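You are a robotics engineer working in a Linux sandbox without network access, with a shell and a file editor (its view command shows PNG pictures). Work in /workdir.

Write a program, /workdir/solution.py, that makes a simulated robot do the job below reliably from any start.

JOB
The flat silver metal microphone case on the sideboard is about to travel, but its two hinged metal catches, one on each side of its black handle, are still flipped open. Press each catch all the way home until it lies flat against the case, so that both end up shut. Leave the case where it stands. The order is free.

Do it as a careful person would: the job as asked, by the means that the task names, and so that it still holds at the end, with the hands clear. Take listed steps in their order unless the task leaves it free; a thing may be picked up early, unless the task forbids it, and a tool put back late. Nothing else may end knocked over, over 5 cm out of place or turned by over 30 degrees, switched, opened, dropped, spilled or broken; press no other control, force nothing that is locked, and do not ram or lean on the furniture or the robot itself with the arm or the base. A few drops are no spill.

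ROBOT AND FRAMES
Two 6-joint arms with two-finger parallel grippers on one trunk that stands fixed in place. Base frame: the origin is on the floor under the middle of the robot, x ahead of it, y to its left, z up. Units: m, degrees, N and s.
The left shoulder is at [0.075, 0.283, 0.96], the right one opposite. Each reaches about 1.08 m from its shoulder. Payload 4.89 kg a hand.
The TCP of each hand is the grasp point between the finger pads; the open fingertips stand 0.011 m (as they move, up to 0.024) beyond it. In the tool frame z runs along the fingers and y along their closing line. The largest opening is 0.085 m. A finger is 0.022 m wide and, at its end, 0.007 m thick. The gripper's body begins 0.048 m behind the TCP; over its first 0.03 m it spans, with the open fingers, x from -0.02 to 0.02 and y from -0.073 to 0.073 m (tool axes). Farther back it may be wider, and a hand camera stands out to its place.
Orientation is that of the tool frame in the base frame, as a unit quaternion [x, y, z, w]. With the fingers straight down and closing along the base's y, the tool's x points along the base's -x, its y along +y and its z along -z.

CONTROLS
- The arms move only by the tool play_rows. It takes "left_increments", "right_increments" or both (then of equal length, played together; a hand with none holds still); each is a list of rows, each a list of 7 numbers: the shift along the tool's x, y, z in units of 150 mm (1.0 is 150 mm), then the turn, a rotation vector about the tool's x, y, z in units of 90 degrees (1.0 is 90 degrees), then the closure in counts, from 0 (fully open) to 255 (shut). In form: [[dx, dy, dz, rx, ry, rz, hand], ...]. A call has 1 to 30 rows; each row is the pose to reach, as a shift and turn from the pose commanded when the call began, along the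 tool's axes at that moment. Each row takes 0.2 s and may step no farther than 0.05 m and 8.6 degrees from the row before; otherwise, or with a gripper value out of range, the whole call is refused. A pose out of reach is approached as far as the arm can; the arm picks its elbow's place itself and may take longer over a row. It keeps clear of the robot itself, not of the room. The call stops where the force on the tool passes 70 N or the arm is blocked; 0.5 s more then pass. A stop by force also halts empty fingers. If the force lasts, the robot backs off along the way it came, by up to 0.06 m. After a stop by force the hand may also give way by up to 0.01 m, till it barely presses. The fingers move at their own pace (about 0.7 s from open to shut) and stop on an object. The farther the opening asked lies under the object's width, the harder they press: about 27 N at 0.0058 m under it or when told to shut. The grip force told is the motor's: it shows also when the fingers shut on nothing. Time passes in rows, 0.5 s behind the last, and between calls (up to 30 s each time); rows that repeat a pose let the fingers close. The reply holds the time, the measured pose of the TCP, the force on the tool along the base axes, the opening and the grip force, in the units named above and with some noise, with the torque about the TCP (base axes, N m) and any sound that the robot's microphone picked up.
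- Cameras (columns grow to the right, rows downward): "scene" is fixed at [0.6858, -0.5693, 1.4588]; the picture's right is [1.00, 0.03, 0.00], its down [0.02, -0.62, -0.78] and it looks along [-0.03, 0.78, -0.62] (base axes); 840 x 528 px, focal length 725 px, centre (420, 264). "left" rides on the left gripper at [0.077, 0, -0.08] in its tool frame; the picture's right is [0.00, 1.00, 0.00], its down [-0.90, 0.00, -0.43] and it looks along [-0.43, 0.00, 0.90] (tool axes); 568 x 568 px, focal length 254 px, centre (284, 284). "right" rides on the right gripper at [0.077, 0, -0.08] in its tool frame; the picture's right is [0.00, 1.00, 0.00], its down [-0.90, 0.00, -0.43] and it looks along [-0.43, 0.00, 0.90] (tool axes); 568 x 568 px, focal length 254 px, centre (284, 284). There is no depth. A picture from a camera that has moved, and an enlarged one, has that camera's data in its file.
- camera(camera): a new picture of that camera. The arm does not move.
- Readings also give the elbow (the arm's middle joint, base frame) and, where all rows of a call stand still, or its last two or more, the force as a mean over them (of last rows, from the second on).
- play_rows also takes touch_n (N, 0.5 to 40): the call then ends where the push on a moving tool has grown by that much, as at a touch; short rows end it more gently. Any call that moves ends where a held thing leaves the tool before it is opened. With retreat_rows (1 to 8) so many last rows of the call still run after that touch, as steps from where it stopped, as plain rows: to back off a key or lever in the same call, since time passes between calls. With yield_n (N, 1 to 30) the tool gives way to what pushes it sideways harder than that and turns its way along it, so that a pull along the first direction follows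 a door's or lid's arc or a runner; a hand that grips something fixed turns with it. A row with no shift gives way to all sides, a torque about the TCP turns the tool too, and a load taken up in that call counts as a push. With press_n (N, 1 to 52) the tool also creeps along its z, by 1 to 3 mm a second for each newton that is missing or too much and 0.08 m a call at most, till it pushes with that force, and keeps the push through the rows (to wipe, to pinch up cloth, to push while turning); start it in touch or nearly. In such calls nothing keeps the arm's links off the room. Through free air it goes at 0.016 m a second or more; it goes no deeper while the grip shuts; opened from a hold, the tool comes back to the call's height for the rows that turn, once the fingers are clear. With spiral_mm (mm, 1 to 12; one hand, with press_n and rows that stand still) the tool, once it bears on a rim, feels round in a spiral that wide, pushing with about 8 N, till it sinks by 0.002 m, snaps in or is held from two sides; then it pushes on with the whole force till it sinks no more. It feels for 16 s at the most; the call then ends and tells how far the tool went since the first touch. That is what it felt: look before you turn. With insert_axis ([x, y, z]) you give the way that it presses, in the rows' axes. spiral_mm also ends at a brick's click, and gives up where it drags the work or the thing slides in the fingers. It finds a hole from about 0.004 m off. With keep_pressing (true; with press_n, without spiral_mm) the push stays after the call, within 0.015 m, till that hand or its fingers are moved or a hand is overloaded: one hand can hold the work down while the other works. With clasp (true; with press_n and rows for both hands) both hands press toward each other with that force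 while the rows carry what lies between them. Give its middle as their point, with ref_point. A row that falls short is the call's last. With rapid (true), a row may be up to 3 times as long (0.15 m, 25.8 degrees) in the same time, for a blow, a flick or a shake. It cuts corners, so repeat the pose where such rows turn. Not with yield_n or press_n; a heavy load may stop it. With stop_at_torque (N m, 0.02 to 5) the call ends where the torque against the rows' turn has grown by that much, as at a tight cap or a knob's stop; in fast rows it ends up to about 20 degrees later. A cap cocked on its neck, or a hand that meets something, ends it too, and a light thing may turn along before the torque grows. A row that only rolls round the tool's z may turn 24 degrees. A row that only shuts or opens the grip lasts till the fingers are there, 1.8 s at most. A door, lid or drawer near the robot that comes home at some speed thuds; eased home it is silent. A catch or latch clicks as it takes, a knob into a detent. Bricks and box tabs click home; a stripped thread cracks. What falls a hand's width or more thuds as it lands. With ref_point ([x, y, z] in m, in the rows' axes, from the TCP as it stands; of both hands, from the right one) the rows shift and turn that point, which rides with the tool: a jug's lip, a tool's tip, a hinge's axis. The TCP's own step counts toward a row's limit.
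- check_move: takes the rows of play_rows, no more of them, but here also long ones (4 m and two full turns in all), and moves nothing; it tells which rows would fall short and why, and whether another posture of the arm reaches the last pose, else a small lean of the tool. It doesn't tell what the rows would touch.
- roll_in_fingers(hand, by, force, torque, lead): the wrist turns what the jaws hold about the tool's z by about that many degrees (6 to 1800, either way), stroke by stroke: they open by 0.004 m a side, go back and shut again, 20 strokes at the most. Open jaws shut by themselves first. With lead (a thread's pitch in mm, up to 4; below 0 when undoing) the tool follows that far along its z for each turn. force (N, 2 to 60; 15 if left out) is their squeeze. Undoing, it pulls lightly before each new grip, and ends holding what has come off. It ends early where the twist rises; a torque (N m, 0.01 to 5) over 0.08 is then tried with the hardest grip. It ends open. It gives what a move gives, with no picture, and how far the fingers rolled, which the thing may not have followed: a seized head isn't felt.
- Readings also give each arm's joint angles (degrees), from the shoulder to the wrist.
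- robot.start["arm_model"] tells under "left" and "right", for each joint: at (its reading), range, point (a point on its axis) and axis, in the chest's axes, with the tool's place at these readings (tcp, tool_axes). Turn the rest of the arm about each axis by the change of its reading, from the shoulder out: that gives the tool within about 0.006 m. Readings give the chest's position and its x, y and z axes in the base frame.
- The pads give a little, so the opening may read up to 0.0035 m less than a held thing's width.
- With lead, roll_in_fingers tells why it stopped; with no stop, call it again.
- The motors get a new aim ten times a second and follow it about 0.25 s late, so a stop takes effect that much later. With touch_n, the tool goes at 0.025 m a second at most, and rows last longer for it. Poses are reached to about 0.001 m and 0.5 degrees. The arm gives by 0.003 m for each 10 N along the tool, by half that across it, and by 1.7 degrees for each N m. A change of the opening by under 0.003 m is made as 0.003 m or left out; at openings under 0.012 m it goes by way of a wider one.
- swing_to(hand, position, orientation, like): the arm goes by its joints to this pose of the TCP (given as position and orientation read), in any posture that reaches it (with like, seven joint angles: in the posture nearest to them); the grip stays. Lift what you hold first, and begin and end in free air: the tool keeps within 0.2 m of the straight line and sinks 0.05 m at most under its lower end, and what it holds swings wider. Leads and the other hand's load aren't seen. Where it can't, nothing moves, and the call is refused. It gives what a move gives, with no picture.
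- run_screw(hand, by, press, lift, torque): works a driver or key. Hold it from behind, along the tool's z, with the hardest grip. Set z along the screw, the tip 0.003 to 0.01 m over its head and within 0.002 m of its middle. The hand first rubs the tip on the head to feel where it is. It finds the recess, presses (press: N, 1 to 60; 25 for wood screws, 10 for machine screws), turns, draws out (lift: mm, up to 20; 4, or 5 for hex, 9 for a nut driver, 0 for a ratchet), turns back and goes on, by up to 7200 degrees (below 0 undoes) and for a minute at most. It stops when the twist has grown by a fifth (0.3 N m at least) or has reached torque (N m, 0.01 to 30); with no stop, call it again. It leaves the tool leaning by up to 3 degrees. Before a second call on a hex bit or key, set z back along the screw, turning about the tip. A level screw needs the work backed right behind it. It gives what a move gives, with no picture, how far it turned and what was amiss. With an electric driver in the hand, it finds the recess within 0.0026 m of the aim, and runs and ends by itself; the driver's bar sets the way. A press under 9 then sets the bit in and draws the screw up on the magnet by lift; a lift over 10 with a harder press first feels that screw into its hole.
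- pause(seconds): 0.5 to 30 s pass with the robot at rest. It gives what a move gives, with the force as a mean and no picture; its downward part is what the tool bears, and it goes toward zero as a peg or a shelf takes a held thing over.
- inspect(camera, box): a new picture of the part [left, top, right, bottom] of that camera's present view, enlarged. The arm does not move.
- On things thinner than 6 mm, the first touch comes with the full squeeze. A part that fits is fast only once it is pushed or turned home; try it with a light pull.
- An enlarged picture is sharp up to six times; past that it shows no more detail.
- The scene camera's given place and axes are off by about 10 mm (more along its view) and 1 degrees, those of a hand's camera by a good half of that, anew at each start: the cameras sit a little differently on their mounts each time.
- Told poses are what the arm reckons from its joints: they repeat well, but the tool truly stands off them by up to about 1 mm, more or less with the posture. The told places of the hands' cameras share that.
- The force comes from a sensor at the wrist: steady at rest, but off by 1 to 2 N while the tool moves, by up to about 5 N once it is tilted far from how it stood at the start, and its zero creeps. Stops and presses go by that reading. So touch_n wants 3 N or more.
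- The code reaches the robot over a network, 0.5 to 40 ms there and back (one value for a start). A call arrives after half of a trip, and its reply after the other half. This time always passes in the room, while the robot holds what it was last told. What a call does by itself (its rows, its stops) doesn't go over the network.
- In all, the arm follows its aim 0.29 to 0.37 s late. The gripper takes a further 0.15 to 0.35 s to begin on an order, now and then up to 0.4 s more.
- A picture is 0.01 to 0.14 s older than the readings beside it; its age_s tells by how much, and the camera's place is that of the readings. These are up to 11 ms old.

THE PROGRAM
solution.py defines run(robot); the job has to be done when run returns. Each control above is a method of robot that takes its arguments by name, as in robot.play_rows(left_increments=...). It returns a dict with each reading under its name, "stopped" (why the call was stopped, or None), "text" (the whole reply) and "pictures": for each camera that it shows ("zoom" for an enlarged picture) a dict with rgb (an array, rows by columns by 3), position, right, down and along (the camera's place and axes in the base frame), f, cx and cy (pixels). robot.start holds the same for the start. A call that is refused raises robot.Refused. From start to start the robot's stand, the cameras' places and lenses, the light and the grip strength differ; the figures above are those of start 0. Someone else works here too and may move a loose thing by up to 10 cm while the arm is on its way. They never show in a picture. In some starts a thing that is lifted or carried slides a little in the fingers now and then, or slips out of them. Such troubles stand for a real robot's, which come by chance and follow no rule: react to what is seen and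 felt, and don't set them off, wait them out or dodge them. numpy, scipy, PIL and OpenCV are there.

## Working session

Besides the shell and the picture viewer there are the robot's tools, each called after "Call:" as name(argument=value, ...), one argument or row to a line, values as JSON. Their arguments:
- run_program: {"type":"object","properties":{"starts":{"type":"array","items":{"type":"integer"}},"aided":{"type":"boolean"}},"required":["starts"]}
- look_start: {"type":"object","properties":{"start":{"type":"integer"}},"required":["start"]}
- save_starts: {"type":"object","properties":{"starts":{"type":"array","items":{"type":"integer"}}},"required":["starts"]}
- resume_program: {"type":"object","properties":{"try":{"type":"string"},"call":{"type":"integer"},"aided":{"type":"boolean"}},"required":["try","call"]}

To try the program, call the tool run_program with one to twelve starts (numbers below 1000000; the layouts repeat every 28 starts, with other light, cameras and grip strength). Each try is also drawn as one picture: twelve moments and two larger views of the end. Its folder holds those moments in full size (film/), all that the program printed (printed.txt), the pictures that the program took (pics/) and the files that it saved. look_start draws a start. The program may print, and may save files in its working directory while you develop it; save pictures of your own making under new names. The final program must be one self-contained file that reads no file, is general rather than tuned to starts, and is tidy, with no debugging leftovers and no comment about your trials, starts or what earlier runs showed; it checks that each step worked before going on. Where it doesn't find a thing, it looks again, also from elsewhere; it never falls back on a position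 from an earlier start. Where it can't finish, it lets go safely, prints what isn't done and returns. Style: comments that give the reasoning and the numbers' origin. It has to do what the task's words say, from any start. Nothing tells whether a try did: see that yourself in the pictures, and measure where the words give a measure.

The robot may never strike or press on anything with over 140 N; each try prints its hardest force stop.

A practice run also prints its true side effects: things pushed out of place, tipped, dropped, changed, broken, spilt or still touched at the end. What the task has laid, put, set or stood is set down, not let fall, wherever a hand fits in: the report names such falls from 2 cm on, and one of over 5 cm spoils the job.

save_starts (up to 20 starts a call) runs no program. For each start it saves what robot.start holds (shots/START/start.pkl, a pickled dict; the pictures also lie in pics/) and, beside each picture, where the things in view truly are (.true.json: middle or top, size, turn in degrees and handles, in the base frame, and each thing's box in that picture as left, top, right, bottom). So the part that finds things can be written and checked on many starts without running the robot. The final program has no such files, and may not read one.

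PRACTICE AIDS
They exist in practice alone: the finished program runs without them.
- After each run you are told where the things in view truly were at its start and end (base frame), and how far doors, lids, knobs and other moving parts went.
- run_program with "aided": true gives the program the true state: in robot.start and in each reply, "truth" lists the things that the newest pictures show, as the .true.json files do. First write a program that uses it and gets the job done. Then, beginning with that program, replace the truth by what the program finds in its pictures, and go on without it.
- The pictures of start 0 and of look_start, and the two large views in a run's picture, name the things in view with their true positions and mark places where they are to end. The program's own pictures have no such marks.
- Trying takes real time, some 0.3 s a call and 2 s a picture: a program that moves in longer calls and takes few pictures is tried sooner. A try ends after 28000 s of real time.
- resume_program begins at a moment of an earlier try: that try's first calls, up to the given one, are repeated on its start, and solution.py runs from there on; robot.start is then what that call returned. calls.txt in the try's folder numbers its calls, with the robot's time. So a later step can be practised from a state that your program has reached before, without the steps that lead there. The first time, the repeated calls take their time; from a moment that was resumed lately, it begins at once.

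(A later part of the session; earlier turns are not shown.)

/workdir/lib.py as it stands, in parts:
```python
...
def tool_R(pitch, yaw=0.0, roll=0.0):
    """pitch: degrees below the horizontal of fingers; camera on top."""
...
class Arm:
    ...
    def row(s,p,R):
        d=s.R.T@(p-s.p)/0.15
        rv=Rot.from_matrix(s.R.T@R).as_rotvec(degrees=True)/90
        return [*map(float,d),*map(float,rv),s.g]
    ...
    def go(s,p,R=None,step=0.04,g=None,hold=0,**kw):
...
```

```bash
cd /workdir; cp lib.py solution.py; cat >> solution.py <<'E'

def run(robot):
    T={t['name']:t for t in robot.start['truth']['things']} if isinstance(robot.start['truth'],dict) else {t['name']:t for t in robot.start['truth']}
    a=Arm(robot,'right')
    c=np.array(T['microphone case right catch']['pivot'])
    R=tool_R(45,roll=180)
    rep=a.go([c[0]-0.2,c[1]+0.0,1.0],R,g=255)
    print(rep['text']); print(rep['pictures'].keys())
    rep=a.go([c[0]-0.2,c[1]+0.1,0.92],R,hold=2)
    print(rep['text'])
    robot.camera(camera='right')
    rep=a.go([c[0]-0.06,c[1]+0.01,0.87],R,hold=2)
    print(rep['text'])
    robot.camera(camera='right')
    robot.inspect(camera='right',box=[184,184,384,384])
    rep=a.go([c[0]-0.06,c[1]+0.06,0.89],R,hold=2,g=0)
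    robot.camera(camera='right')
    robot.inspect(camera='right',box=[100,184,300,384])
    rep=a.go([c[0]-0.08,c[1]+0.24,0.89],R,hold=2,g=0)
    print(rep['text'])
    robot.camera(camera='right')
    robot.inspect(camera='right',box=[184,184,384,384])
    robot.camera(camera='scene')
E
```

```text
(no output)
```

Call:
run_program(
  starts=[6],
  aided=true,
)

```text
start 6: the program ran to its end; ended at 10 s after 13 calls; force stops 0; side effects: none; picture: runs/003_start6/film.png
truly, at the start (base frame, m): microphone case left catch middle [0.672, 0.124, 0.85], turned to 70.0 degrees (shut 0.0, open 70.0); microphone case right catch middle [0.673, -0.104, 0.851], turned to 70.0 degrees (shut 0.0, open 70.0); paint brush middle [0.658, 0.269, 0.812], turned -86.0 degrees; marker pen middle [0.665, -0.3, 0.809], turned -86.0 degrees; headphone cord middle [0.711, -0.215, 0.803]; pen middle [0.7, -0.3, 0.805], turned -95.0 degrees; microphone case lid middle [0.822, -0.01, 0.9], turned to -0.0 degrees (shut 0.0, open 100.0); dusting cloth middle [0.808, 0.288, 0.801], its own corners [[0.703, 0.386, 0.801], [0.708, 0.189, 0.801], [0.906, 0.193, 0.801], [0.902, 0.39, 0.802]], 100% lying open; headphone plug middle [0.825, -0.29, 0.806], turned 180.0 degrees; tumbler middle [0.795, 0.5, 0.846], turned -90.0 degrees; microphone case middle [0.803, -0.011, 0.839], turned -90.0 degrees; spray bottle middle [0.955, 0.37, 0.935], turned -70.0 degrees
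truly, at the end (base frame, m): microphone case left catch middle [0.672, 0.124, 0.85], turned to 70.0 degrees (shut 0.0, open 70.0); microphone case right catch middle [0.673, -0.104, 0.851], turned to 70.0 degrees (shut 0.0, open 70.0); paint brush middle [0.658, 0.269, 0.812], turned -86.0 degrees; microphone case lid middle [0.822, -0.01, 0.9], turned to -0.0 degrees (shut 0.0, open 100.0); microphone case middle [0.803, -0.011, 0.839], turned -90.0 degrees; dusting cloth middle [0.808, 0.288, 0.801], its own corners [[0.703, 0.386, 0.801], [0.708, 0.189, 0.801], [0.906, 0.193, 0.801], [0.902, 0.39, 0.802]], 100% lying open; headphone cord middle [0.711, -0.215, 0.803]; top sideboard drawer middle [0.759, -0.1, 0.63], slid to 0.0 (shut 0.0, open 0.308); tumbler middle [0.795, 0.5, 0.846], turned -90.0 degrees; sponge middle [0.955, 0.23, 0.816]; marker pen middle [0.665, -0.3, 0.809], turned -86.0 degrees; pen middle [0.7, -0.3, 0.805], turned -95.0 degrees; spray bottle middle [0.955, 0.37, 0.935], turned -70.0 degrees
truly, parts that move: microphone case left catch turns from 0 (shut) to 70 (open) degrees: 70 at the start, 70 to 70 on the way, 70 at the end; microphone case right catch turns from 0 (shut) to 70 (open) degrees: 70 at the start, 70 to 70 on the way, 70 at the end; microphone case lid turns from 0 (shut) to 100 (open) degrees: -0 at the start, -0 to -0 on the way, -0 at the end; top sideboard drawer slides from 0 (shut) to 308 (open) mm: 0 at the start, 0 to 0 on the way, 0 at the end; spray bottle trigger turns from 0 (shut) to 20 (open) degrees: -0 at the start, -0 to -0 on the way, -0 at the end
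: [0.5386, 0.3071, 1.0299]
left_orientation: [0.0, 1.0, 0.0, 0.0]
left_wrist_force: [-0.4, -0.2, 0.1]
left_mean force: [-0.32, -0.33, 0.37]
left_moment: [0.04, -0.04, -0.02]
left_width: 0.0852
left_grip_force: 0.1
left_joint angles: [-2.5, -0.3, 0.0, 107.0, 106.7, 90.0, -2.6]
left_elbow: [0.0581, 0.4129, 1.385]
right_position: [0.4718, -0.0246, 0.9196]
right_orientation: [0.001, 0.924, 0.0, 0.384]
right_wrist_force: [-3.0, 0.9, 2.0]
right_mean force: [-2.55, 1.22, 1.64]
right_moment: [-0.01, -0.12, -0.07]
right_width: 0.0
right_grip_force: 34.5
right_joint angles: [41.9, 20.4, 0.0, 126.4, 183.5, 118.3, 32.4]
right_elbow: [0.165, -0.3159, 1.358]
right joints allow a turn about the tool's z of: [140.0, -200.0]
chest position: [-0.0001, 0.0, 0.9599]
chest axes: [[1.0, 0.0, 0.0], [0.0, 1.0, 0.0], [0.0, 0.0, 1.0]]
time: 6.2
left_position: [0.5387, 0.307, 1.03]
left_orientation: [0.0, 1.0, 0.0, 0.0]
left_wrist_force: [-0.8, -0.4, 0.4]
left_mean force: [-0.67, -0.2, 0.23]
left_moment: [0.06, -0.12, -0.02]
left_width: 0.0852
left_grip_force: 0.0
left_joint angles: [-2.5, -0.3, 0.0, 107.0, 106.7, 90.0, -2.5]
left_elbow: [0.0581, 0.4129, 1.385]
right_position: [0.612, -0.1152, 0.8699]
right_orientation: [0.001, 0.924, 0.0, 0.384]
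right_wrist_force: [-2.7, 0.9, 1.7]
right_mean force: [-2.06, 0.77, 1.85]
right_moment: [-0.02, -0.13, -0.11]
right_width: 0.0
right_grip_force: 34.5
right_joint angles: [22.7, 31.2, 0.0, 122.2, 196.2, 105.9, 16.6]
right_elbow: [0.26, -0.3282, 1.3242]
right joints allow a turn about the tool's z of: [150.0, -190.0]
chest position: [-0.0001, 0.0, 0.9599]
chest axes: [[1.0, 0.0, 0.0], [0.0, 1.0, 0.0], [0.0, 0.0, 1.0]]
time: 9.9
left_position: [0.5386, 0.3071, 1.03]
left_orientation: [0.0, 1.0, 0.0, 0.0]
left_wrist_force: [-0.8, -0.3, 0.1]
left_mean force: [-0.7, -0.21, 0.31]
left_moment: [0.05, -0.12, -0.01]
left_width: 0.0852
left_grip_force: 0.1
left_joint angles: [-2.5, -0.3, 0.0, 107.1, 106.7, 90.0, -2.6]
left_elbow: [0.0581, 0.4129, 1.385]
right_position: [0.592, 0.1157, 0.8899]
right_orientation: [0.001, 0.923, 0.0, 0.384]
right_wrist_force: [-2.2, -0.3, 1.9]
right_mean force: [-2.25, 0.78, 1.68]
right_moment: [0.12, -0.09, 0.02]
right_width: 0.0852
right_grip_force: 0.1
right_joint angles: [44.1, 40.6, 0.0, 95.1, 171.5, 119.6, 34.5]
right_elbow: [0.2539, -0.2222, 1.283]
right joints allow a turn about the tool's z of: [140.0, -210.0]
chest position: [-0.0001, 0.0, 0.9599]
chest axes: [[1.0, 0.0, 0.0], [0.0, 1.0, 0.0], [0.0, 0.0, 1.0]]
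```

```bash
cd /workdir; ls runs/003_start6 runs/003_start6/pics; cat runs/003_start6/calls.txt; head -30 runs/003_start6/printed.txt
```

```text
runs/003_start6:
calls.txt
film
film.png
pics
printed.txt
solution.py

runs/003_start6/pics:
000_left.json
000_left.png
000_right.json
000_right.png
000_scene.json
000_scene.png
003_right.json
003_right.png
006_right.json
006_right.png
007_zoom.json
007_zoom.png
009_right.json
009_right.png
010_zoom.json
010_zoom.png
012_right.json
012_right.png
013_zoom.json
013_zoom.png
014_scene.json
014_scene.png
1 2.1 s play_rows
2 4.0 s play_rows
3 4.0 s camera
4 6.2 s play_rows
5 6.2 s camera
6 6.2 s inspect
7 7.7 s play_rows
8 7.8 s camera
9 7.8 s inspect
10 9.9 s play_rows
11 9.9 s camera
12 9.9 s inspect
13 10.0 s camera
time: 2.1
left_position: [0.5386, 0.3069, 1.0299]
left_orientation: [0.0, 1.0, 0.0, 0.0]
left_wrist_force: [0.0, -0.1, 0.4]
left_moment: [0.02, 0.01, 0.0]
left_width: 0.0852
left_grip_force: 0.0
left_joint angles: [-2.5, -0.3, 0.0, 107.0, 106.7, 90.0, -2.5]
left_elbow: [0.0581, 0.4129, 1.385]
right_position: [0.472, -0.1244, 1.0004]
right_orientation: [0.0, 0.924, -0.002, 0.382]
right_wrist_force: [-2.3, 0.7, 2.1]
right_moment: [0.03, -0.07, -0.07]
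right_width: 0.0
right_grip_force: 34.8
right_joint angles: [30.3, 0.8, 0.0, 134.4, 175.9, 111.1, 22.4]
right_elbow: [0.062, -0.411, 1.385]
right joints allow a turn about the tool's z of: [150.0, -190.0]
chest position: [-0.0002, 0.0, 0.9599]
chest axes: [[1.0, -0.0001, 0.0001], [0.0001, 1.0, 0.0], [-0.0001, 0.0, 1.0]]
dict_keys([])
time: 4.0
left_position: [0.5386, 0.3071, 1.0299]
left_orientation: [0.0, 1.0, 0.0, 0.0]
left_wrist_force: [-0.4, -0.2, 0.1]
left_mean force: [-0.32, -0.33, 0.37]
left_moment: [0.04, -0.04, -0.02]
left_width: 0.0852
left_grip_force: 0.1
left_joint angles: [-2.5, -0.3, 0.0, 107.0, 106.7, 90.0, -2.6]
```

View /workdir/runs/003_start6/film.png

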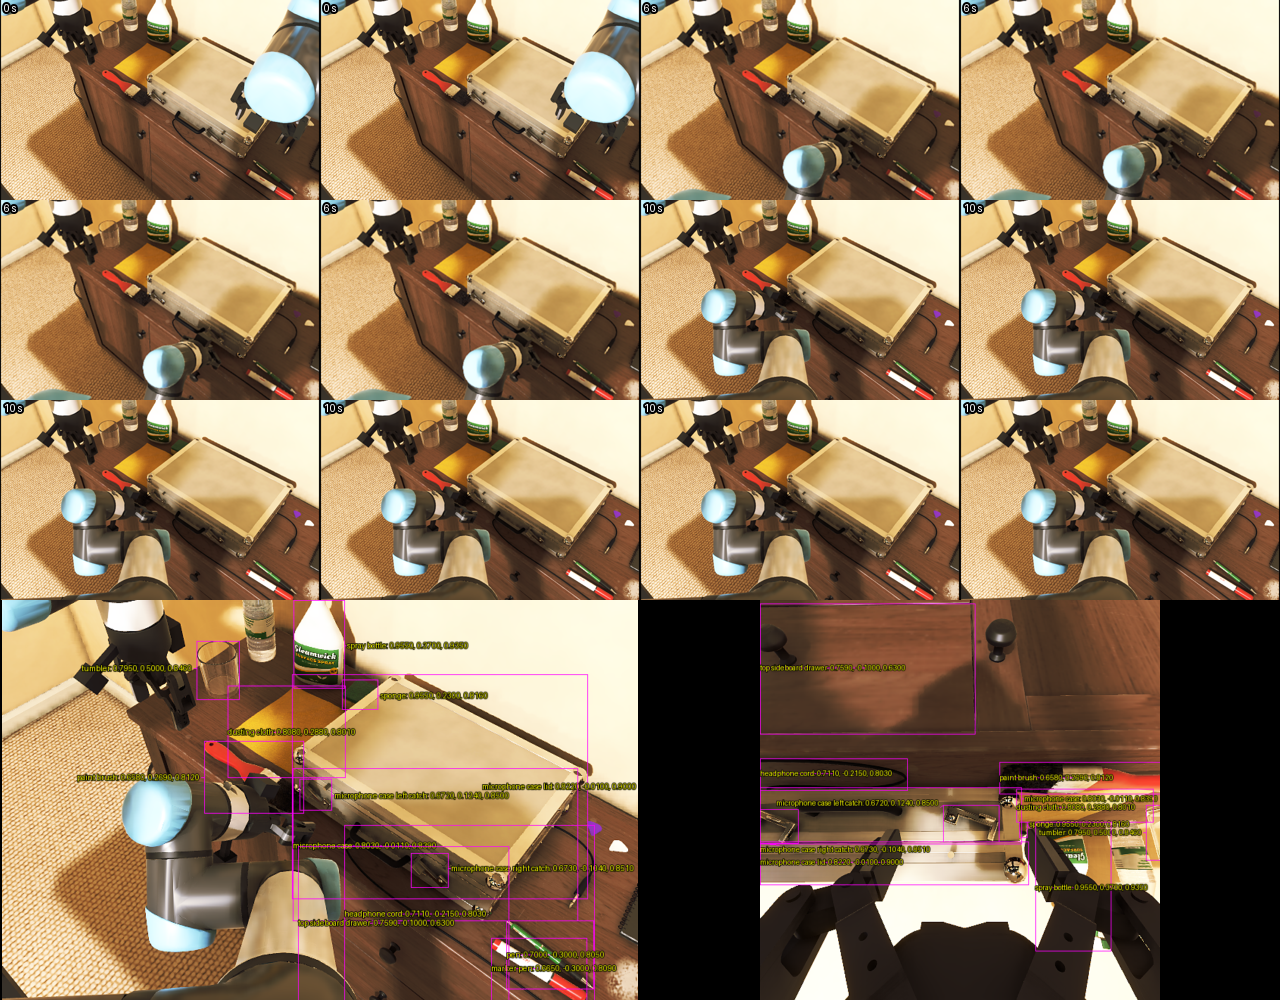

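```bash
cd /workdir; python3 -c "
from PIL import Image
import glob
fs=['003_right','006_right','007_zoom','009_right','010_zoom','013_zoom']
im=Image.new('RGB',(3*660,2*660))
for i,f in enumerate(fs):
    a=Image.open(f'runs/003_start6/pics/{f}.png'); print(a.size)
    im.paste(a.rotate(180).resize((660,660),Image.LANCZOS),((i%3)*660,(i//3)*660))
im.save('v.png')
"; cat runs/003_start6/pics/007_zoom.json
```

```text
(568, 568)
(568, 568)
(568, 568)
(568, 568)
(568, 568)
(568, 568)
{"position": [0.5008, -0.1161, 0.8721], "right": [0.0032, 1.0, 0.0001], "down": [0.3334, -0.0011, 0.9429], "along": [0.9429, -0.0029, -0.3334], "f": 722.9, "cx": 284.0, "cy": 284.0, "age_s": 0.022}
```

View /workdir/v.png

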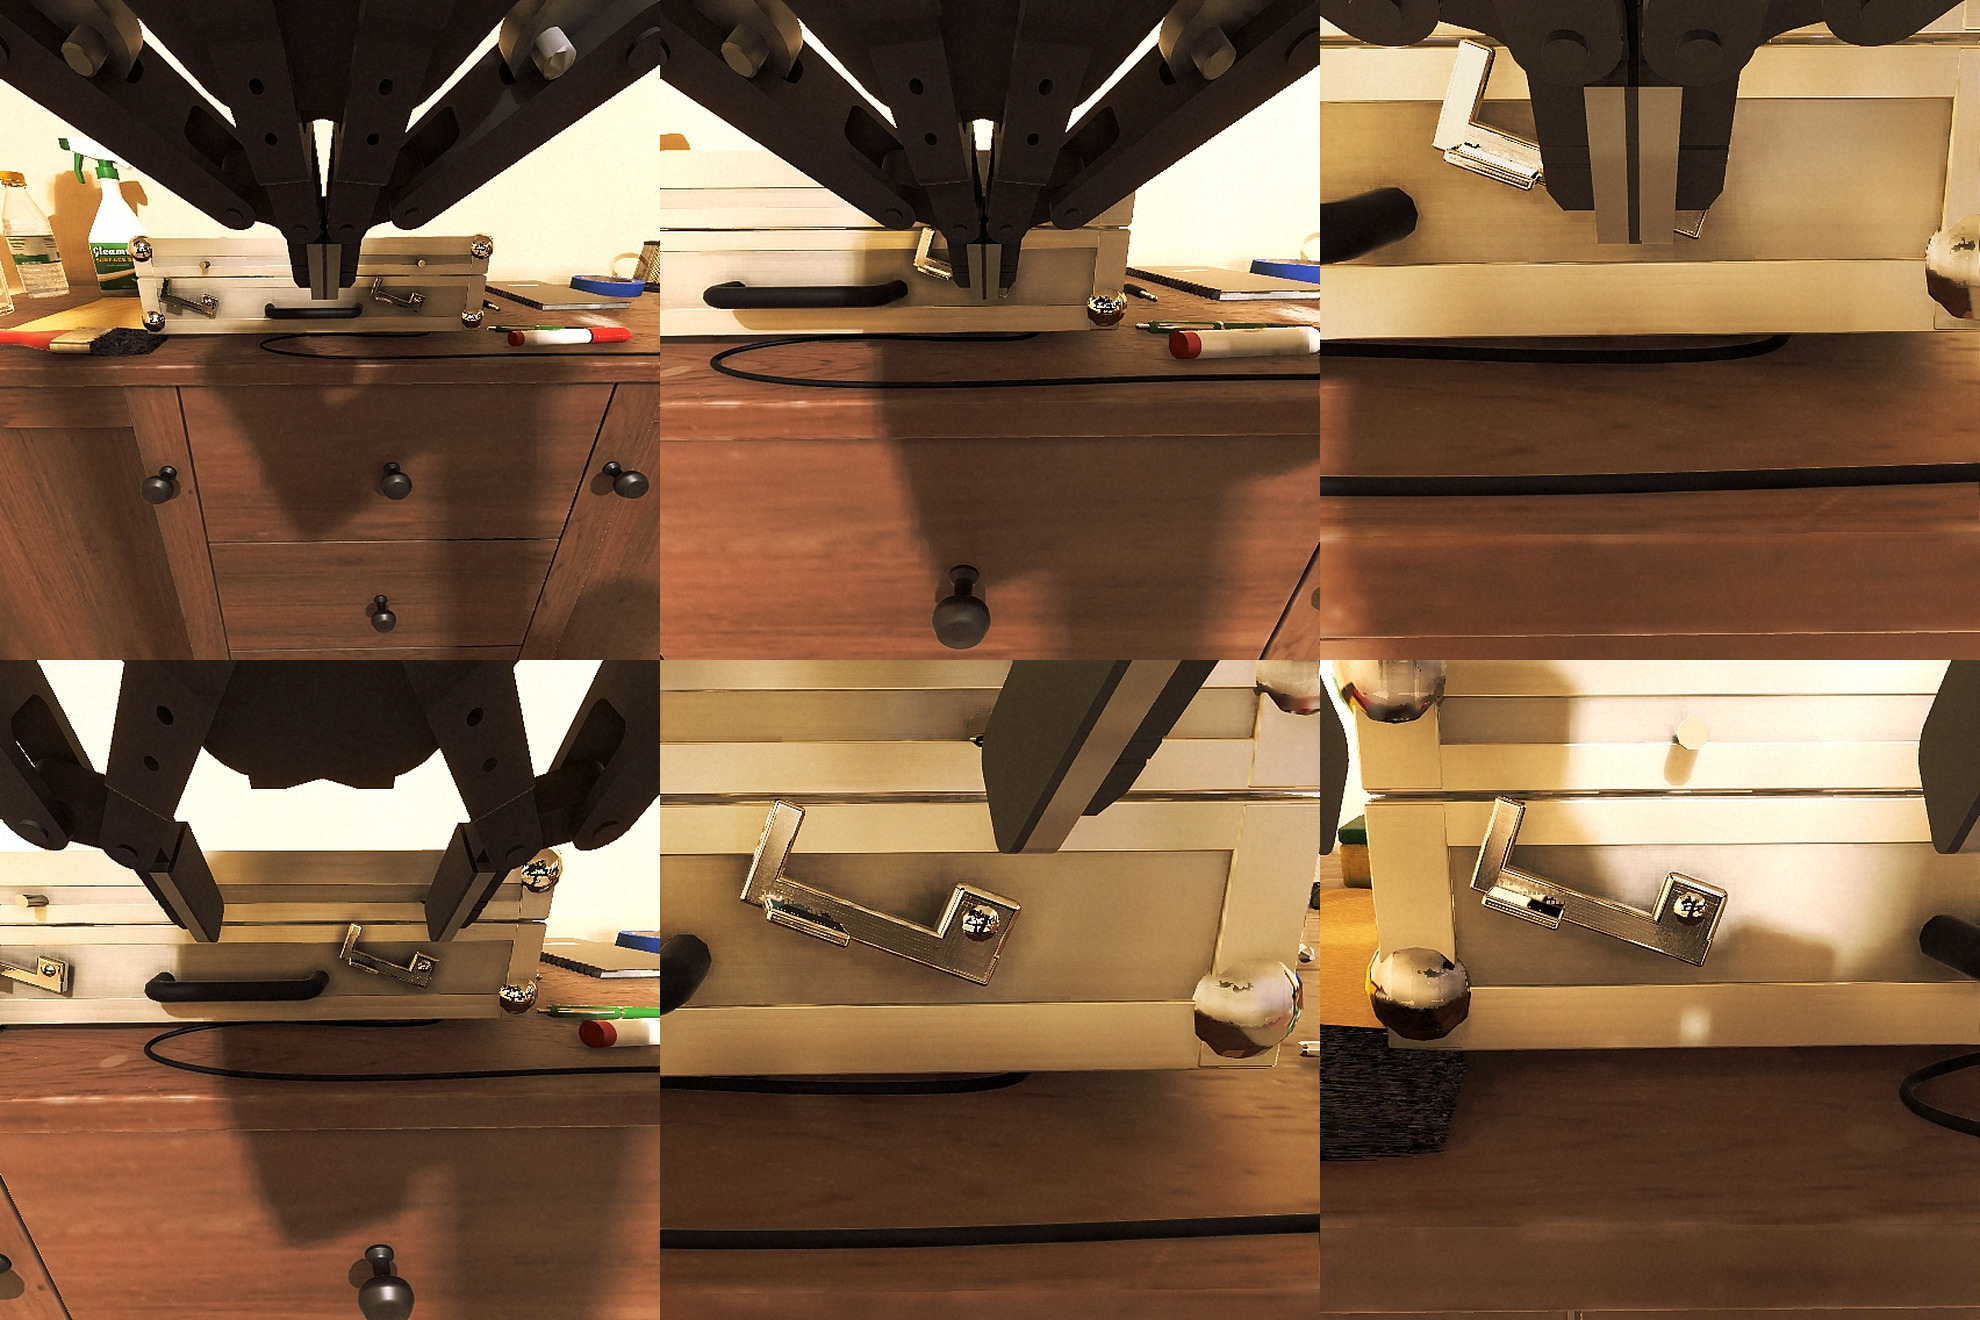

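```bash
cd /workdir; cat >> lib.py <<'E'

def proj(pic,P):
    d=np.asarray(P,float)-pic['position']
    z=d@pic['along']
    return np.stack([pic['cx']+pic['f']*(d@pic['right'])/z,pic['cy']+pic['f']*(d@pic['down'])/z],-1)
def truth(rep):
    t=rep['truth']
    t=t['things'] if isinstance(t,dict) else t
    return {x['name']:x for x in t}
def zoom_at(robot,h,P,half):
    pic=robot.camera(camera=h)['pictures'][h]
    u,v=proj(pic,P)
    return robot.inspect(camera=h,box=[int(u-half),int(v-half),int(u-half)+2*half,int(v-half)+2*half])
E
cp lib.py solution.py; cat >> solution.py <<'E'

def run(robot):
    T=truth(robot.start)
    a=Arm(robot,'right')
    c=np.array(T['microphone case right catch']['pivot'])
    cl=np.array(T['microphone case left catch']['pivot'])
    m=c+[0,0.02,0.015]
    R=tool_R(90,roll=180)
    a.go([c[0]+0.04,c[1]+0.02,1.0],R,hold=2)
    zoom_at(robot,'right',m,48)
    R=tool_R(45,roll=180)
    a.go([c[0]-0.1,c[1]+0.02,0.98],R)
    a.go([c[0]-0.04,c[1]+0.02,0.865],R,hold=2)
    zoom_at(robot,'right',m,80)
    a.go([c[0]-0.06,c[1]-0.1,0.865],R,hold=2)
    zoom_at(robot,'right',m,70)
    a.go([c[0]-0.07,c[1]+0.13,0.865],R,hold=2)
    zoom_at(robot,'right',m,70)
    a.go([c[0]-0.04,cl[1]+0.02,0.865],R,hold=2)
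    zoom_at(robot,'right',cl+[0,.02,.015],80)
    a.go([c[0]-0.15,(c[1]+cl[1])/2,0.865],R,hold=2)
    zoom_at(robot,'right',(c+cl)/2,200)
    zoom_at(robot,'right',(c+cl)/2,80)
    a.go([c[0]-0.15,(c[1]+cl[1])/2,0.865],R,hold=4,g=255)
    zoom_at(robot,'right',a.p,50)
    for pitch in (0,15,30):
      for roll in (180,90,270,0):
        R2=tool_R(pitch,roll=roll)
        for cc in (c,cl):
            rep=robot.check_move(right_increments=[a.row(cc+[-0.02,0.04,-0.01],R2)])
            print(pitch,roll,rep['text'][:300])
E
```

```text
(no output)
```

Call:
run_program(
  starts=[6],
  aided=true,
)

```text
start 6: the program ran to its end; ended at 18 s after 48 calls; force stops 0; side effects: none; picture: runs/004_start6/film.png
truly, at the start (base frame, m): microphone case left catch middle [0.672, 0.124, 0.85], turned to 70.0 degrees (shut 0.0, open 70.0); microphone case right catch middle [0.673, -0.104, 0.851], turned to 70.0 degrees (shut 0.0, open 70.0); paint brush middle [0.658, 0.269, 0.812], turned -86.0 degrees; marker pen middle [0.665, -0.3, 0.809], turned -86.0 degrees; headphone cord middle [0.711, -0.215, 0.803]; pen middle [0.7, -0.3, 0.805], turned -95.0 degrees; microphone case lid middle [0.822, -0.01, 0.9], turned to -0.0 degrees (shut 0.0, open 100.0); dusting cloth middle [0.808, 0.288, 0.801], its own corners [[0.703, 0.386, 0.801], [0.708, 0.189, 0.801], [0.906, 0.193, 0.801], [0.902, 0.39, 0.802]], 100% lying open; headphone plug middle [0.825, -0.29, 0.806], turned 180.0 degrees; tumbler middle [0.795, 0.5, 0.846], turned -90.0 degrees; microphone case middle [0.803, -0.011, 0.839], turned -90.0 degrees; spray bottle middle [0.955, 0.37, 0.935], turned -70.0 degrees
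truly, at the end (base frame, m): microphone case left catch middle [0.672, 0.124, 0.85], turned to 70.0 degrees (shut 0.0, open 70.0); microphone case right catch middle [0.673, -0.104, 0.851], turned to 70.0 degrees (shut 0.0, open 70.0); paint brush middle [0.658, 0.269, 0.812], turned -86.0 degrees; headphone cord middle [0.711, -0.215, 0.803]; microphone case middle [0.803, -0.011, 0.839], turned -90.0 degrees; microphone case lid middle [0.822, -0.01, 0.9], turned to -0.0 degrees (shut 0.0, open 100.0); marker pen middle [0.665, -0.3, 0.809], turned -86.0 degrees; pen middle [0.7, -0.3, 0.805], turned -95.0 degrees; top sideboard drawer middle [0.759, -0.1, 0.63], slid to 0.0 (shut 0.0, open 0.308); dusting cloth middle [0.808, 0.288, 0.801], its own corners [[0.703, 0.386, 0.801], [0.708, 0.189, 0.801], [0.906, 0.193, 0.801], [0.902, 0.39, 0.802]], 100% lying open; tumbler middle [0.795, 0.5, 0.846], turned -90.0 degrees; spray bottle trigger middle [0.943, 0.404, 1.025], turned to -0.0 degrees (shut 0.0, open 20.0); headphone plug middle [0.825, -0.29, 0.806], turned 180.0 degrees; spray bottle middle [0.955, 0.37, 0.935], turned -70.0 degrees
truly, parts that move: microphone case left catch turns from 0 (shut) to 70 (open) degrees: 70 at the start, 70 to 70 on the way, 70 at the end; microphone case right catch turns from 0 (shut) to 70 (open) degrees: 70 at the start, 70 to 70 on the way, 70 at the end; microphone case lid turns from 0 (shut) to 100 (open) degrees: -0 at the start, -0 to -0 on the way, -0 at the end; top sideboard drawer slides from 0 (shut) to 308 (open) mm: 0 at the start, 0 to 0 on the way, 0 at the end; spray bottle trigger turns from 0 (shut) to 20 (open) degrees: -0 at the start, -0 to -0 on the way, -0 at the end
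0 180 every row is in reach
0 180 every row is in reach
0 90 every row is in reach
0 90 every row is in reach
0 270 every row is in reach
0 270 every row is in reach
0 0 right hand would fall short: row 1 (row 1: joint 6 at its end (1 is at the shoulder); short by 0.002 m and 4.0 degrees; another posture of the arm reaches the last pose)
0 0 right hand would fall short: row 1 (row 1: joint 6 at its end (1 is at the shoulder); short by 0.003 m and 4.0 degrees; another posture of the arm reaches the last pose)
15 180 every row is in reach
15 180 every row is in reach
15 90 every row is in reach
15 90 every row is in reach
15 270 every row is in reach
15 270 every row is in reach
15 0 every row is in reach
15 0 every row is in reach
30 180 every row is in reach
30 180 every row is in reach
30 90 every row is in reach
30 90 every row is in reach
30 270 every row is in reach
30 270 every row is in reach
30 0 every row is in reach
30 0 every row is in reach
```

```bash
cd /workdir; cat > mont.py <<'E'
import sys
from PIL import Image, ImageDraw
def mont(fs,out='v.png',cols=3,size=660,rot=True):
    rows=(len(fs)+cols-1)//cols
    im=Image.new('RGB',(cols*size,rows*size))
    for i,f in enumerate(fs):
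        a=Image.open(f).convert('RGB')
        if rot: a=a.rotate(180)
        a=a.resize((size,int(size*a.size[1]/a.size[0])),Image.LANCZOS)
        ImageDraw.Draw(a).text((3,3),f[-32:],fill=(0,255,255))
        im.paste(a,((i%cols)*size,(i//cols)*size))
    im.save(out)
if __name__=='__main__':
    mont(sys.argv[3:],cols=int(sys.argv[1]),size=int(sys.argv[2]))
E
ls runs/004_start6/pics/*zoom.png; python3 mont.py 4 500 runs/004_start6/pics/*zoom.png
```

```text
runs/004_start6/pics/003_zoom.png
runs/004_start6/pics/008_zoom.png
runs/004_start6/pics/011_zoom.png
runs/004_start6/pics/014_zoom.png
runs/004_start6/pics/018_zoom.png
runs/004_start6/pics/021_zoom.png
runs/004_start6/pics/023_zoom.png
runs/004_start6/pics/026_zoom.png
```

View /workdir/v.png

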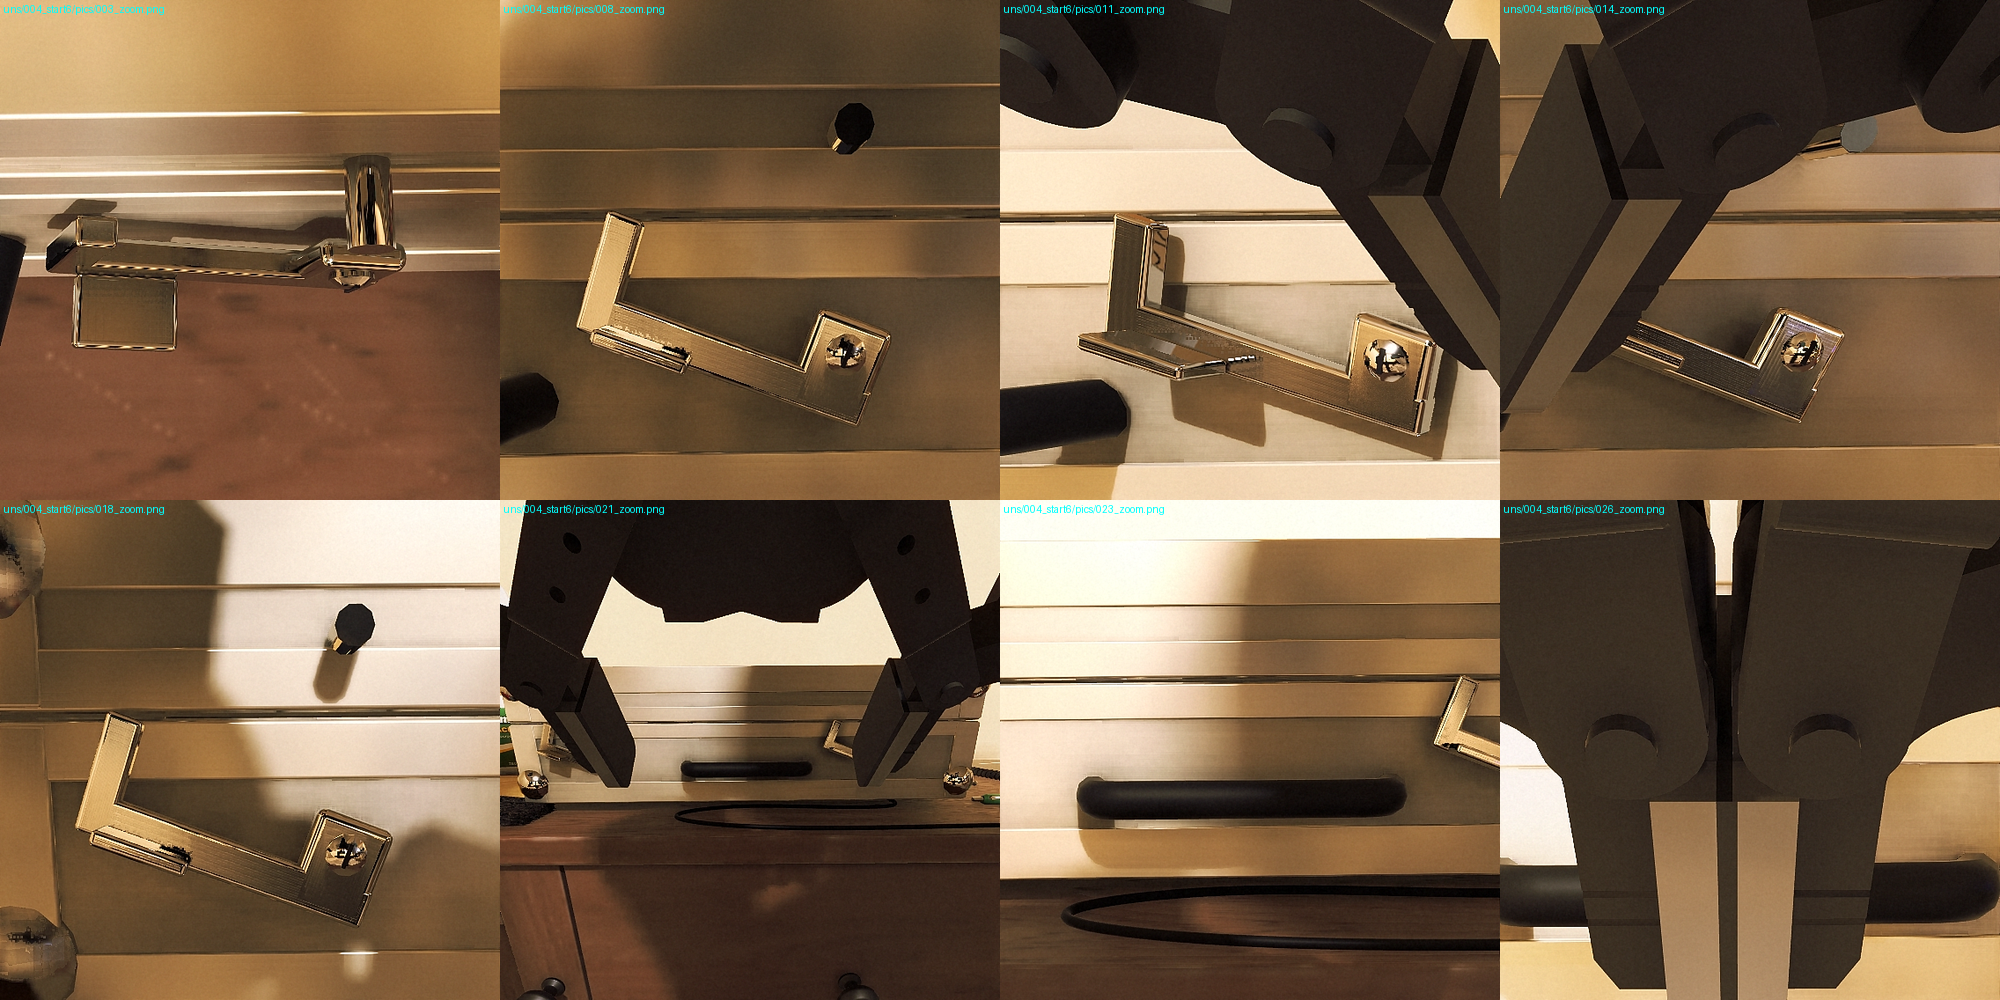

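```bash
cd /workdir; cat > dev.py <<'E'
import json,numpy as np,cv2
from PIL import Image
def load(f):
    f=f.replace('.png','')
    p={k:(np.array(v) if isinstance(v,list) else v) for k,v in json.load(open(f+'.json')).items()}
    p['rgb']=np.array(Image.open(f+'.png').convert('RGB'))
    return p
from lib import proj
def rect(pic,O,U,W,ur,wr,res):
    us=np.arange(ur[1],ur[0],-res); ws=np.arange(wr[1],wr[0],-res)
    P=O+us[None,:,None]*U+ws[:,None,None]*W
    uv=proj(pic,P).astype(np.float32)-0.5
    return cv2.remap(pic['rgb'],uv[...,0],uv[...,1],cv2.INTER_CUBIC)
def grid(im,ur,wr,res,step):
    im=im.copy(); ov=im.copy()
    for u in np.arange(np.ceil(ur[0]/step)*step,ur[1],step):
        c=int(round((ur[1]-u)/res)); cv2.line(ov,(c,0),(c,im.shape[0]),(0,255,255),1); cv2.putText(im,'%d'%round(u*1000),(c+1,12),0,0.4,(0,255,255))
    for w in np.arange(np.ceil(wr[0]/step)*step,wr[1],step):
        c=int(round((wr[1]-w)/res)); cv2.line(ov,(0,c),(im.shape[1],c),(0,255,255),1); cv2.putText(im,'%d'%round(w*1000),(1,c-1),0,0.4,(0,255,255))
    return cv2.addWeighted(im,0.7,ov,0.3,0)
def ray(pic,uv):
    d=pic['along']+pic['right']*(uv[0]-pic['cx'])/pic['f']+pic['down']*(uv[1]-pic['cy'])/pic['f']
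    return d/np.linalg.norm(d)
def tri(obs):
    A=np.zeros((3,3));b=np.zeros(3)
    for pic,uv in obs:
        d=ray(pic,uv); M=np.eye(3)-np.outer(d,d); A+=M; b+=M@pic['position']
    P=np.linalg.solve(A,b)
    return P,[np.round(proj(p,P)-uv,1) for p,uv in obs]
E
python3 -c "
from dev import *
D='runs/004_start6/pics/'
P={k:load(D+k+'_zoom') for k in ['003','008','011','014','018','021','023','026']}
def m(k,x,y,i):
    x-= (i%4)*500; y-=(i//4)*500
    return (P[k],np.array([568-x*568/500,568-y*568/500]))
print('rivet',tri([m('008',845,352,1),m('011',1385,360,2),m('014',1800,352,3)]))
print('plate corner low',tri([m('008',857,424,1),m('011',1421,435,2),m('014',1801,421,3)]))
print('plate corner up',tri([m('008',821,311,1),m('011',1357,314,2),m('014',1779,308,3)]))
print('hook tip',tri([m('008',608,212,1),m('011',1116,213,2),m('003',77,247,0)]))
print('tab outer end',tri([m('008',591,339,1),m('011',1078,343,2),m('003',73,347,0)]))
print('tab inner end',tri([m('008',687,368,1),m('011',1179,374,2),m('003',176,350,0),m('014',1683,362,3)]))
print('peg',tri([m('008',853,122,1),m('014',1858,133,3),m('003',370,246,0)]))
U=np.array([0,1,0.]);W=np.array([0.03,0,1]);O=np.array([0.670,-0.125,0.85])
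ur=(-.025,.065);wr=(-.025,.055)
a=grid(rect(P['008'],O,U,W,ur,wr,1e-4),ur,wr,1e-4,.005)
O=np.array([0.669,0.103,0.849])
b=grid(rect(P['018'],O,U,W,ur,wr,1e-4),ur,wr,1e-4,.005)
Image.fromarray(np.hstack([a,b])).save('v.png')
"

```

```text
rivet (array([ 0.67664301, -0.12305299,  0.84525637]), [array([ 4.5, -1.9]), array([-2.3,  2. ]), array([-3.3, -0. ])])
plate corner low (array([ 0.67727924, -0.12656674,  0.83088906]), [array([ 1.5, -1.7]), array([-0.5,  3.4]), array([-0.9, -1.6])])
plate corner up (array([ 0.67868652, -0.11830049,  0.85335415]), [array([4.8, 1.3]), array([-2.8,  0.5]), array([-3.3, -1.8])])
hook tip (array([ 0.67234242, -0.0803666 ,  0.87102558]), [array([-1. ,  0.7]), array([15.3, -0.9]), array([-9.9,  8.8])])
tab outer end (array([ 0.65990973, -0.0780198 ,  0.85011274]), [array([ 0.5, -0.9]), array([15.5,  0.3]), array([-9.9,  8.5])])
tab inner end (array([ 0.66100686, -0.09338043,  0.84483351]), [array([ 6.4, -1.5]), array([12.9,  1.4]), array([-1., 16.]), array([-16.2,  -3.2])])
peg (array([ 0.66998339, -0.12206681,  0.88482042]), [array([ 6.1, -1.6]), array([-16.9,   1.4]), array([7.2, 9. ])])
```

View /workdir/v.png

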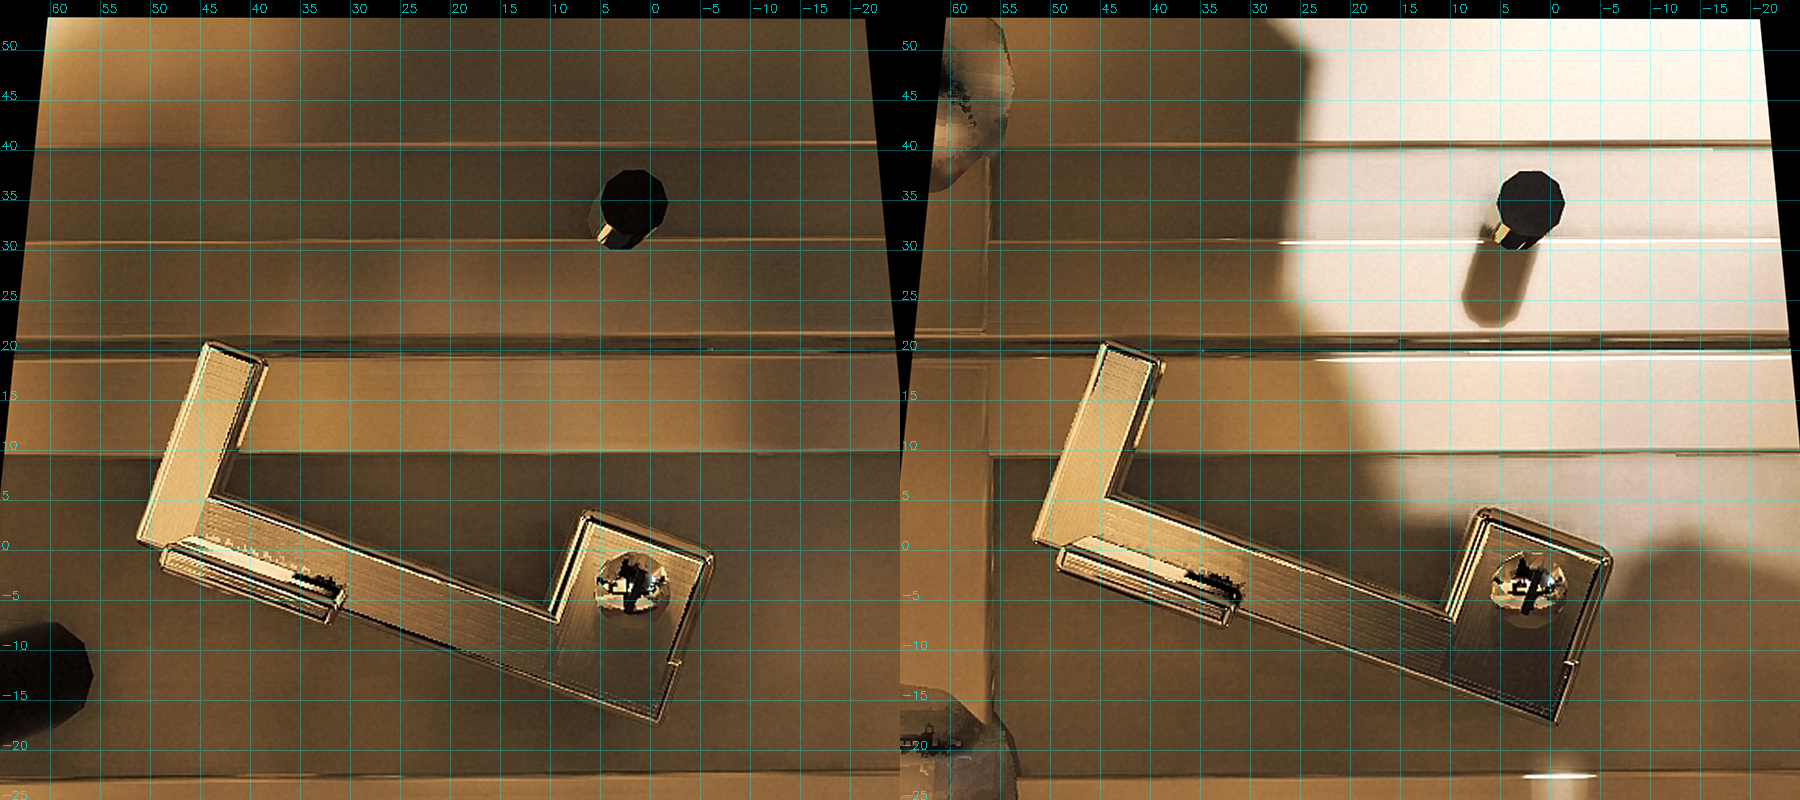

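```bash
cd /workdir; cat > ba.py <<'E'
from dev import *
from scipy.optimize import least_squares
from scipy.spatial.transform import Rotation as Rot
D='runs/004_start6/pics/'
P={k:load(D+k+'_zoom') for k in ['003','008','011','014','018','021','023','026']}
def m(k,x,y,i):
    x-= (i%4)*500; y-=(i//4)*500
    return (k,np.array([568-x*568/500,568-y*568/500]))
obs={'rivet':[m('008',845,352,1),m('011',1387,360,2),m('014',1800,352,3),m('003',351,276,0)],
'low':[m('008',857,424,1),m('011',1421,435,2),m('014',1801,421,3)],
'up':[m('008',821,311,1),m('011',1357,314,2),m('014',1779,308,3),m('003',323,258,0)],
'up2':[m('008',890,336,1),m('014',1845,332,3),m('003',405,263,0)],
'tip':[m('008',608,212,1),m('011',1116,213,2),m('003',77,247,0)],
'heel':[m('008',578,327,1),m('003',47,270,0)],
'tabo':[m('008',591,339,1),m('011',1078,343,2),m('003',73,347,0)],
'tabi':[m('008',687,368,1),m('011',1179,374,2),m('003',176,350,0),m('014',1683,362,3)],
'peg':[m('008',853,122,1),m('014',1858,133,3),m('003',370,246,0)]}
def cor(p,e):
    q=dict(p); M=np.column_stack([p['right'],p['down'],p['along']])
    q['position']=p['position']+M@e[:3]; M=M@Rot.from_rotvec(e[3:6]).as_matrix()
    q['right'],q['down'],q['along']=M.T
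    return q
names=list(obs)
def res(x):
    e=x[:6]; Q={k:cor(p,e) for k,p in P.items()}; r=[]
    for i,n in enumerate(names):
        for k,uv in obs[n]: r+=list((proj(Q[k],x[6+3*i:9+3*i])-uv)/2)
    r+=list(e[:3]/0.005)+list(e[3:]/0.01)
    r+=[(x[7]+0.125)/3e-4,(x[8]-0.8497)/5e-4]
    return np.array(r)
x0=np.concatenate([np.zeros(6)]+[tri([(P[k],uv) for k,uv in obs[n]])[0] for n in names])
s=least_squares(res,x0,x_scale=1e-3)
e=s.x[:6]
if __name__=='__main__':
    print(s.x[:3]*1000,np.degrees(s.x[3:6]),np.round(s.fun,1))
    for i,n in enumerate(names): print(n,np.round((s.x[6+3*i:9+3*i]-[0.672,-0.125,0.8497])*1000,1))
E
python3 ba.py
```

```text
[ 0.10432438  1.60594053 -7.24988692] [-0.29179489 -0.49643649  0.13767975] [ 0.5 -0.9 -0.   0.6 -0.2 -0.2 -0.2  0.1 -0.9 -0.6  0.4  1.2  0.5 -0.7
  1.3  0.9  0.2  0.1 -0.2 -1.2 -1.1  0.1 -0.3  1.1  0.5 -1.  -0.2 -0.3
  0.2  0.2  1.  -0.5 -1.   0.7  1.1  0.  -1.   0.1  0.6  0.   0.4 -0.1
 -0.9  0.3  1.3  0.3 -0.7  1.  -0.3 -0.3 -0.3 -1.2  0.2 -0.2  0.8  0.4
 -0.8 -0.4  0.   0.3 -1.4 -0.5 -0.9  0.2  0.   0.6]
rivet [-1.4  0.   0.3]
low [ -1.1  -3.5 -14. ]
up [0.2 5.  8.5]
up2 [-0.  -9.1  3.8]
tip [-0.7 44.4 26.1]
heel [-0.9 51.7  5.4]
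tabo [-13.2  46.8   4.6]
tabi [-13.4  30.1  -0.5]
peg [-3.7  0.3 40.6]
```

```bash
cd /workdir; cp lib.py solution.py; cat >> solution.py <<'E'

def run(robot):
    T=truth(robot.start)
    a=Arm(robot,'right')
    U=np.array([0,1.,0]);W=np.array([0.03,0,1]);N=np.array([-1,0,0.03])
    R=tool_R(30,roll=180)
    corner=R@np.array([-0.011,-0.007,0.024])
    first=True
    for name in ('right','left'):
        c=np.array(T[f'microphone case {name} catch']['pivot'])
        def P(u,w,n): return c+(u*U+w*W+n*N)/1000-corner
        if first: a.go(P(30,120,150),R,g=255); first=False
        a.go(P(30,30,60))
        rep=a.go(P(20,50,10),hold=3)
        rep=a.go(P(20,50,-15),step=0.002,touch_n=3)
        print('touch',rep['stopped'],(np.array(rep['right_position'])+corner-c)*1000,rep['right_wrist_force'])
        a.go(P(20,50,30))
        a.go(P(30,-14,30))
        rep=a.go(P(30,-14,2),step=0.01,hold=3)
        f0=np.array(rep['right_mean force'])
        zoom_at(robot,'right',c+[0,.02,.015],90)
        for th in list(range(10,85,5))+list(range(84,104,2)):
            aa=np.interp(th,[10,60,90],[29,36,40]); t=np.radians(th)
            u=aa*np.cos(t)+13*np.sin(t); w=aa*np.sin(t)-13*np.cos(t)
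            rep=a.go(P(u,w,2),hold=2)
            f=np.array(rep['right_mean force'])-f0
            now=truth(robot.camera(camera='right'))[f'microphone case {name} catch']
            print(th,np.round(f,1),np.round((np.array(rep['right_position'])-a.p)*1000,1),now['now'],now['pivot'],[l for l in rep['text'].split('\n') if 'sound' in l or 'click' in l], [k for k in rep if 'left' not in k and 'right' not in k][5:])
            if np.linalg.norm(f)>16: break
        zoom_at(robot,'right',c+[0,.02,.015],90)
        a.go(P(u+8,w,2),step=0.01)
        a.go(P(u+8,w,60),hold=2)
        a.go(P(0,30,80),hold=4,g=0)
        zoom_at(robot,'right',c+[0,.0,.025],70)
        a.go(P(0,30,80),hold=4,g=255)
E
```

```text
(no output)
```

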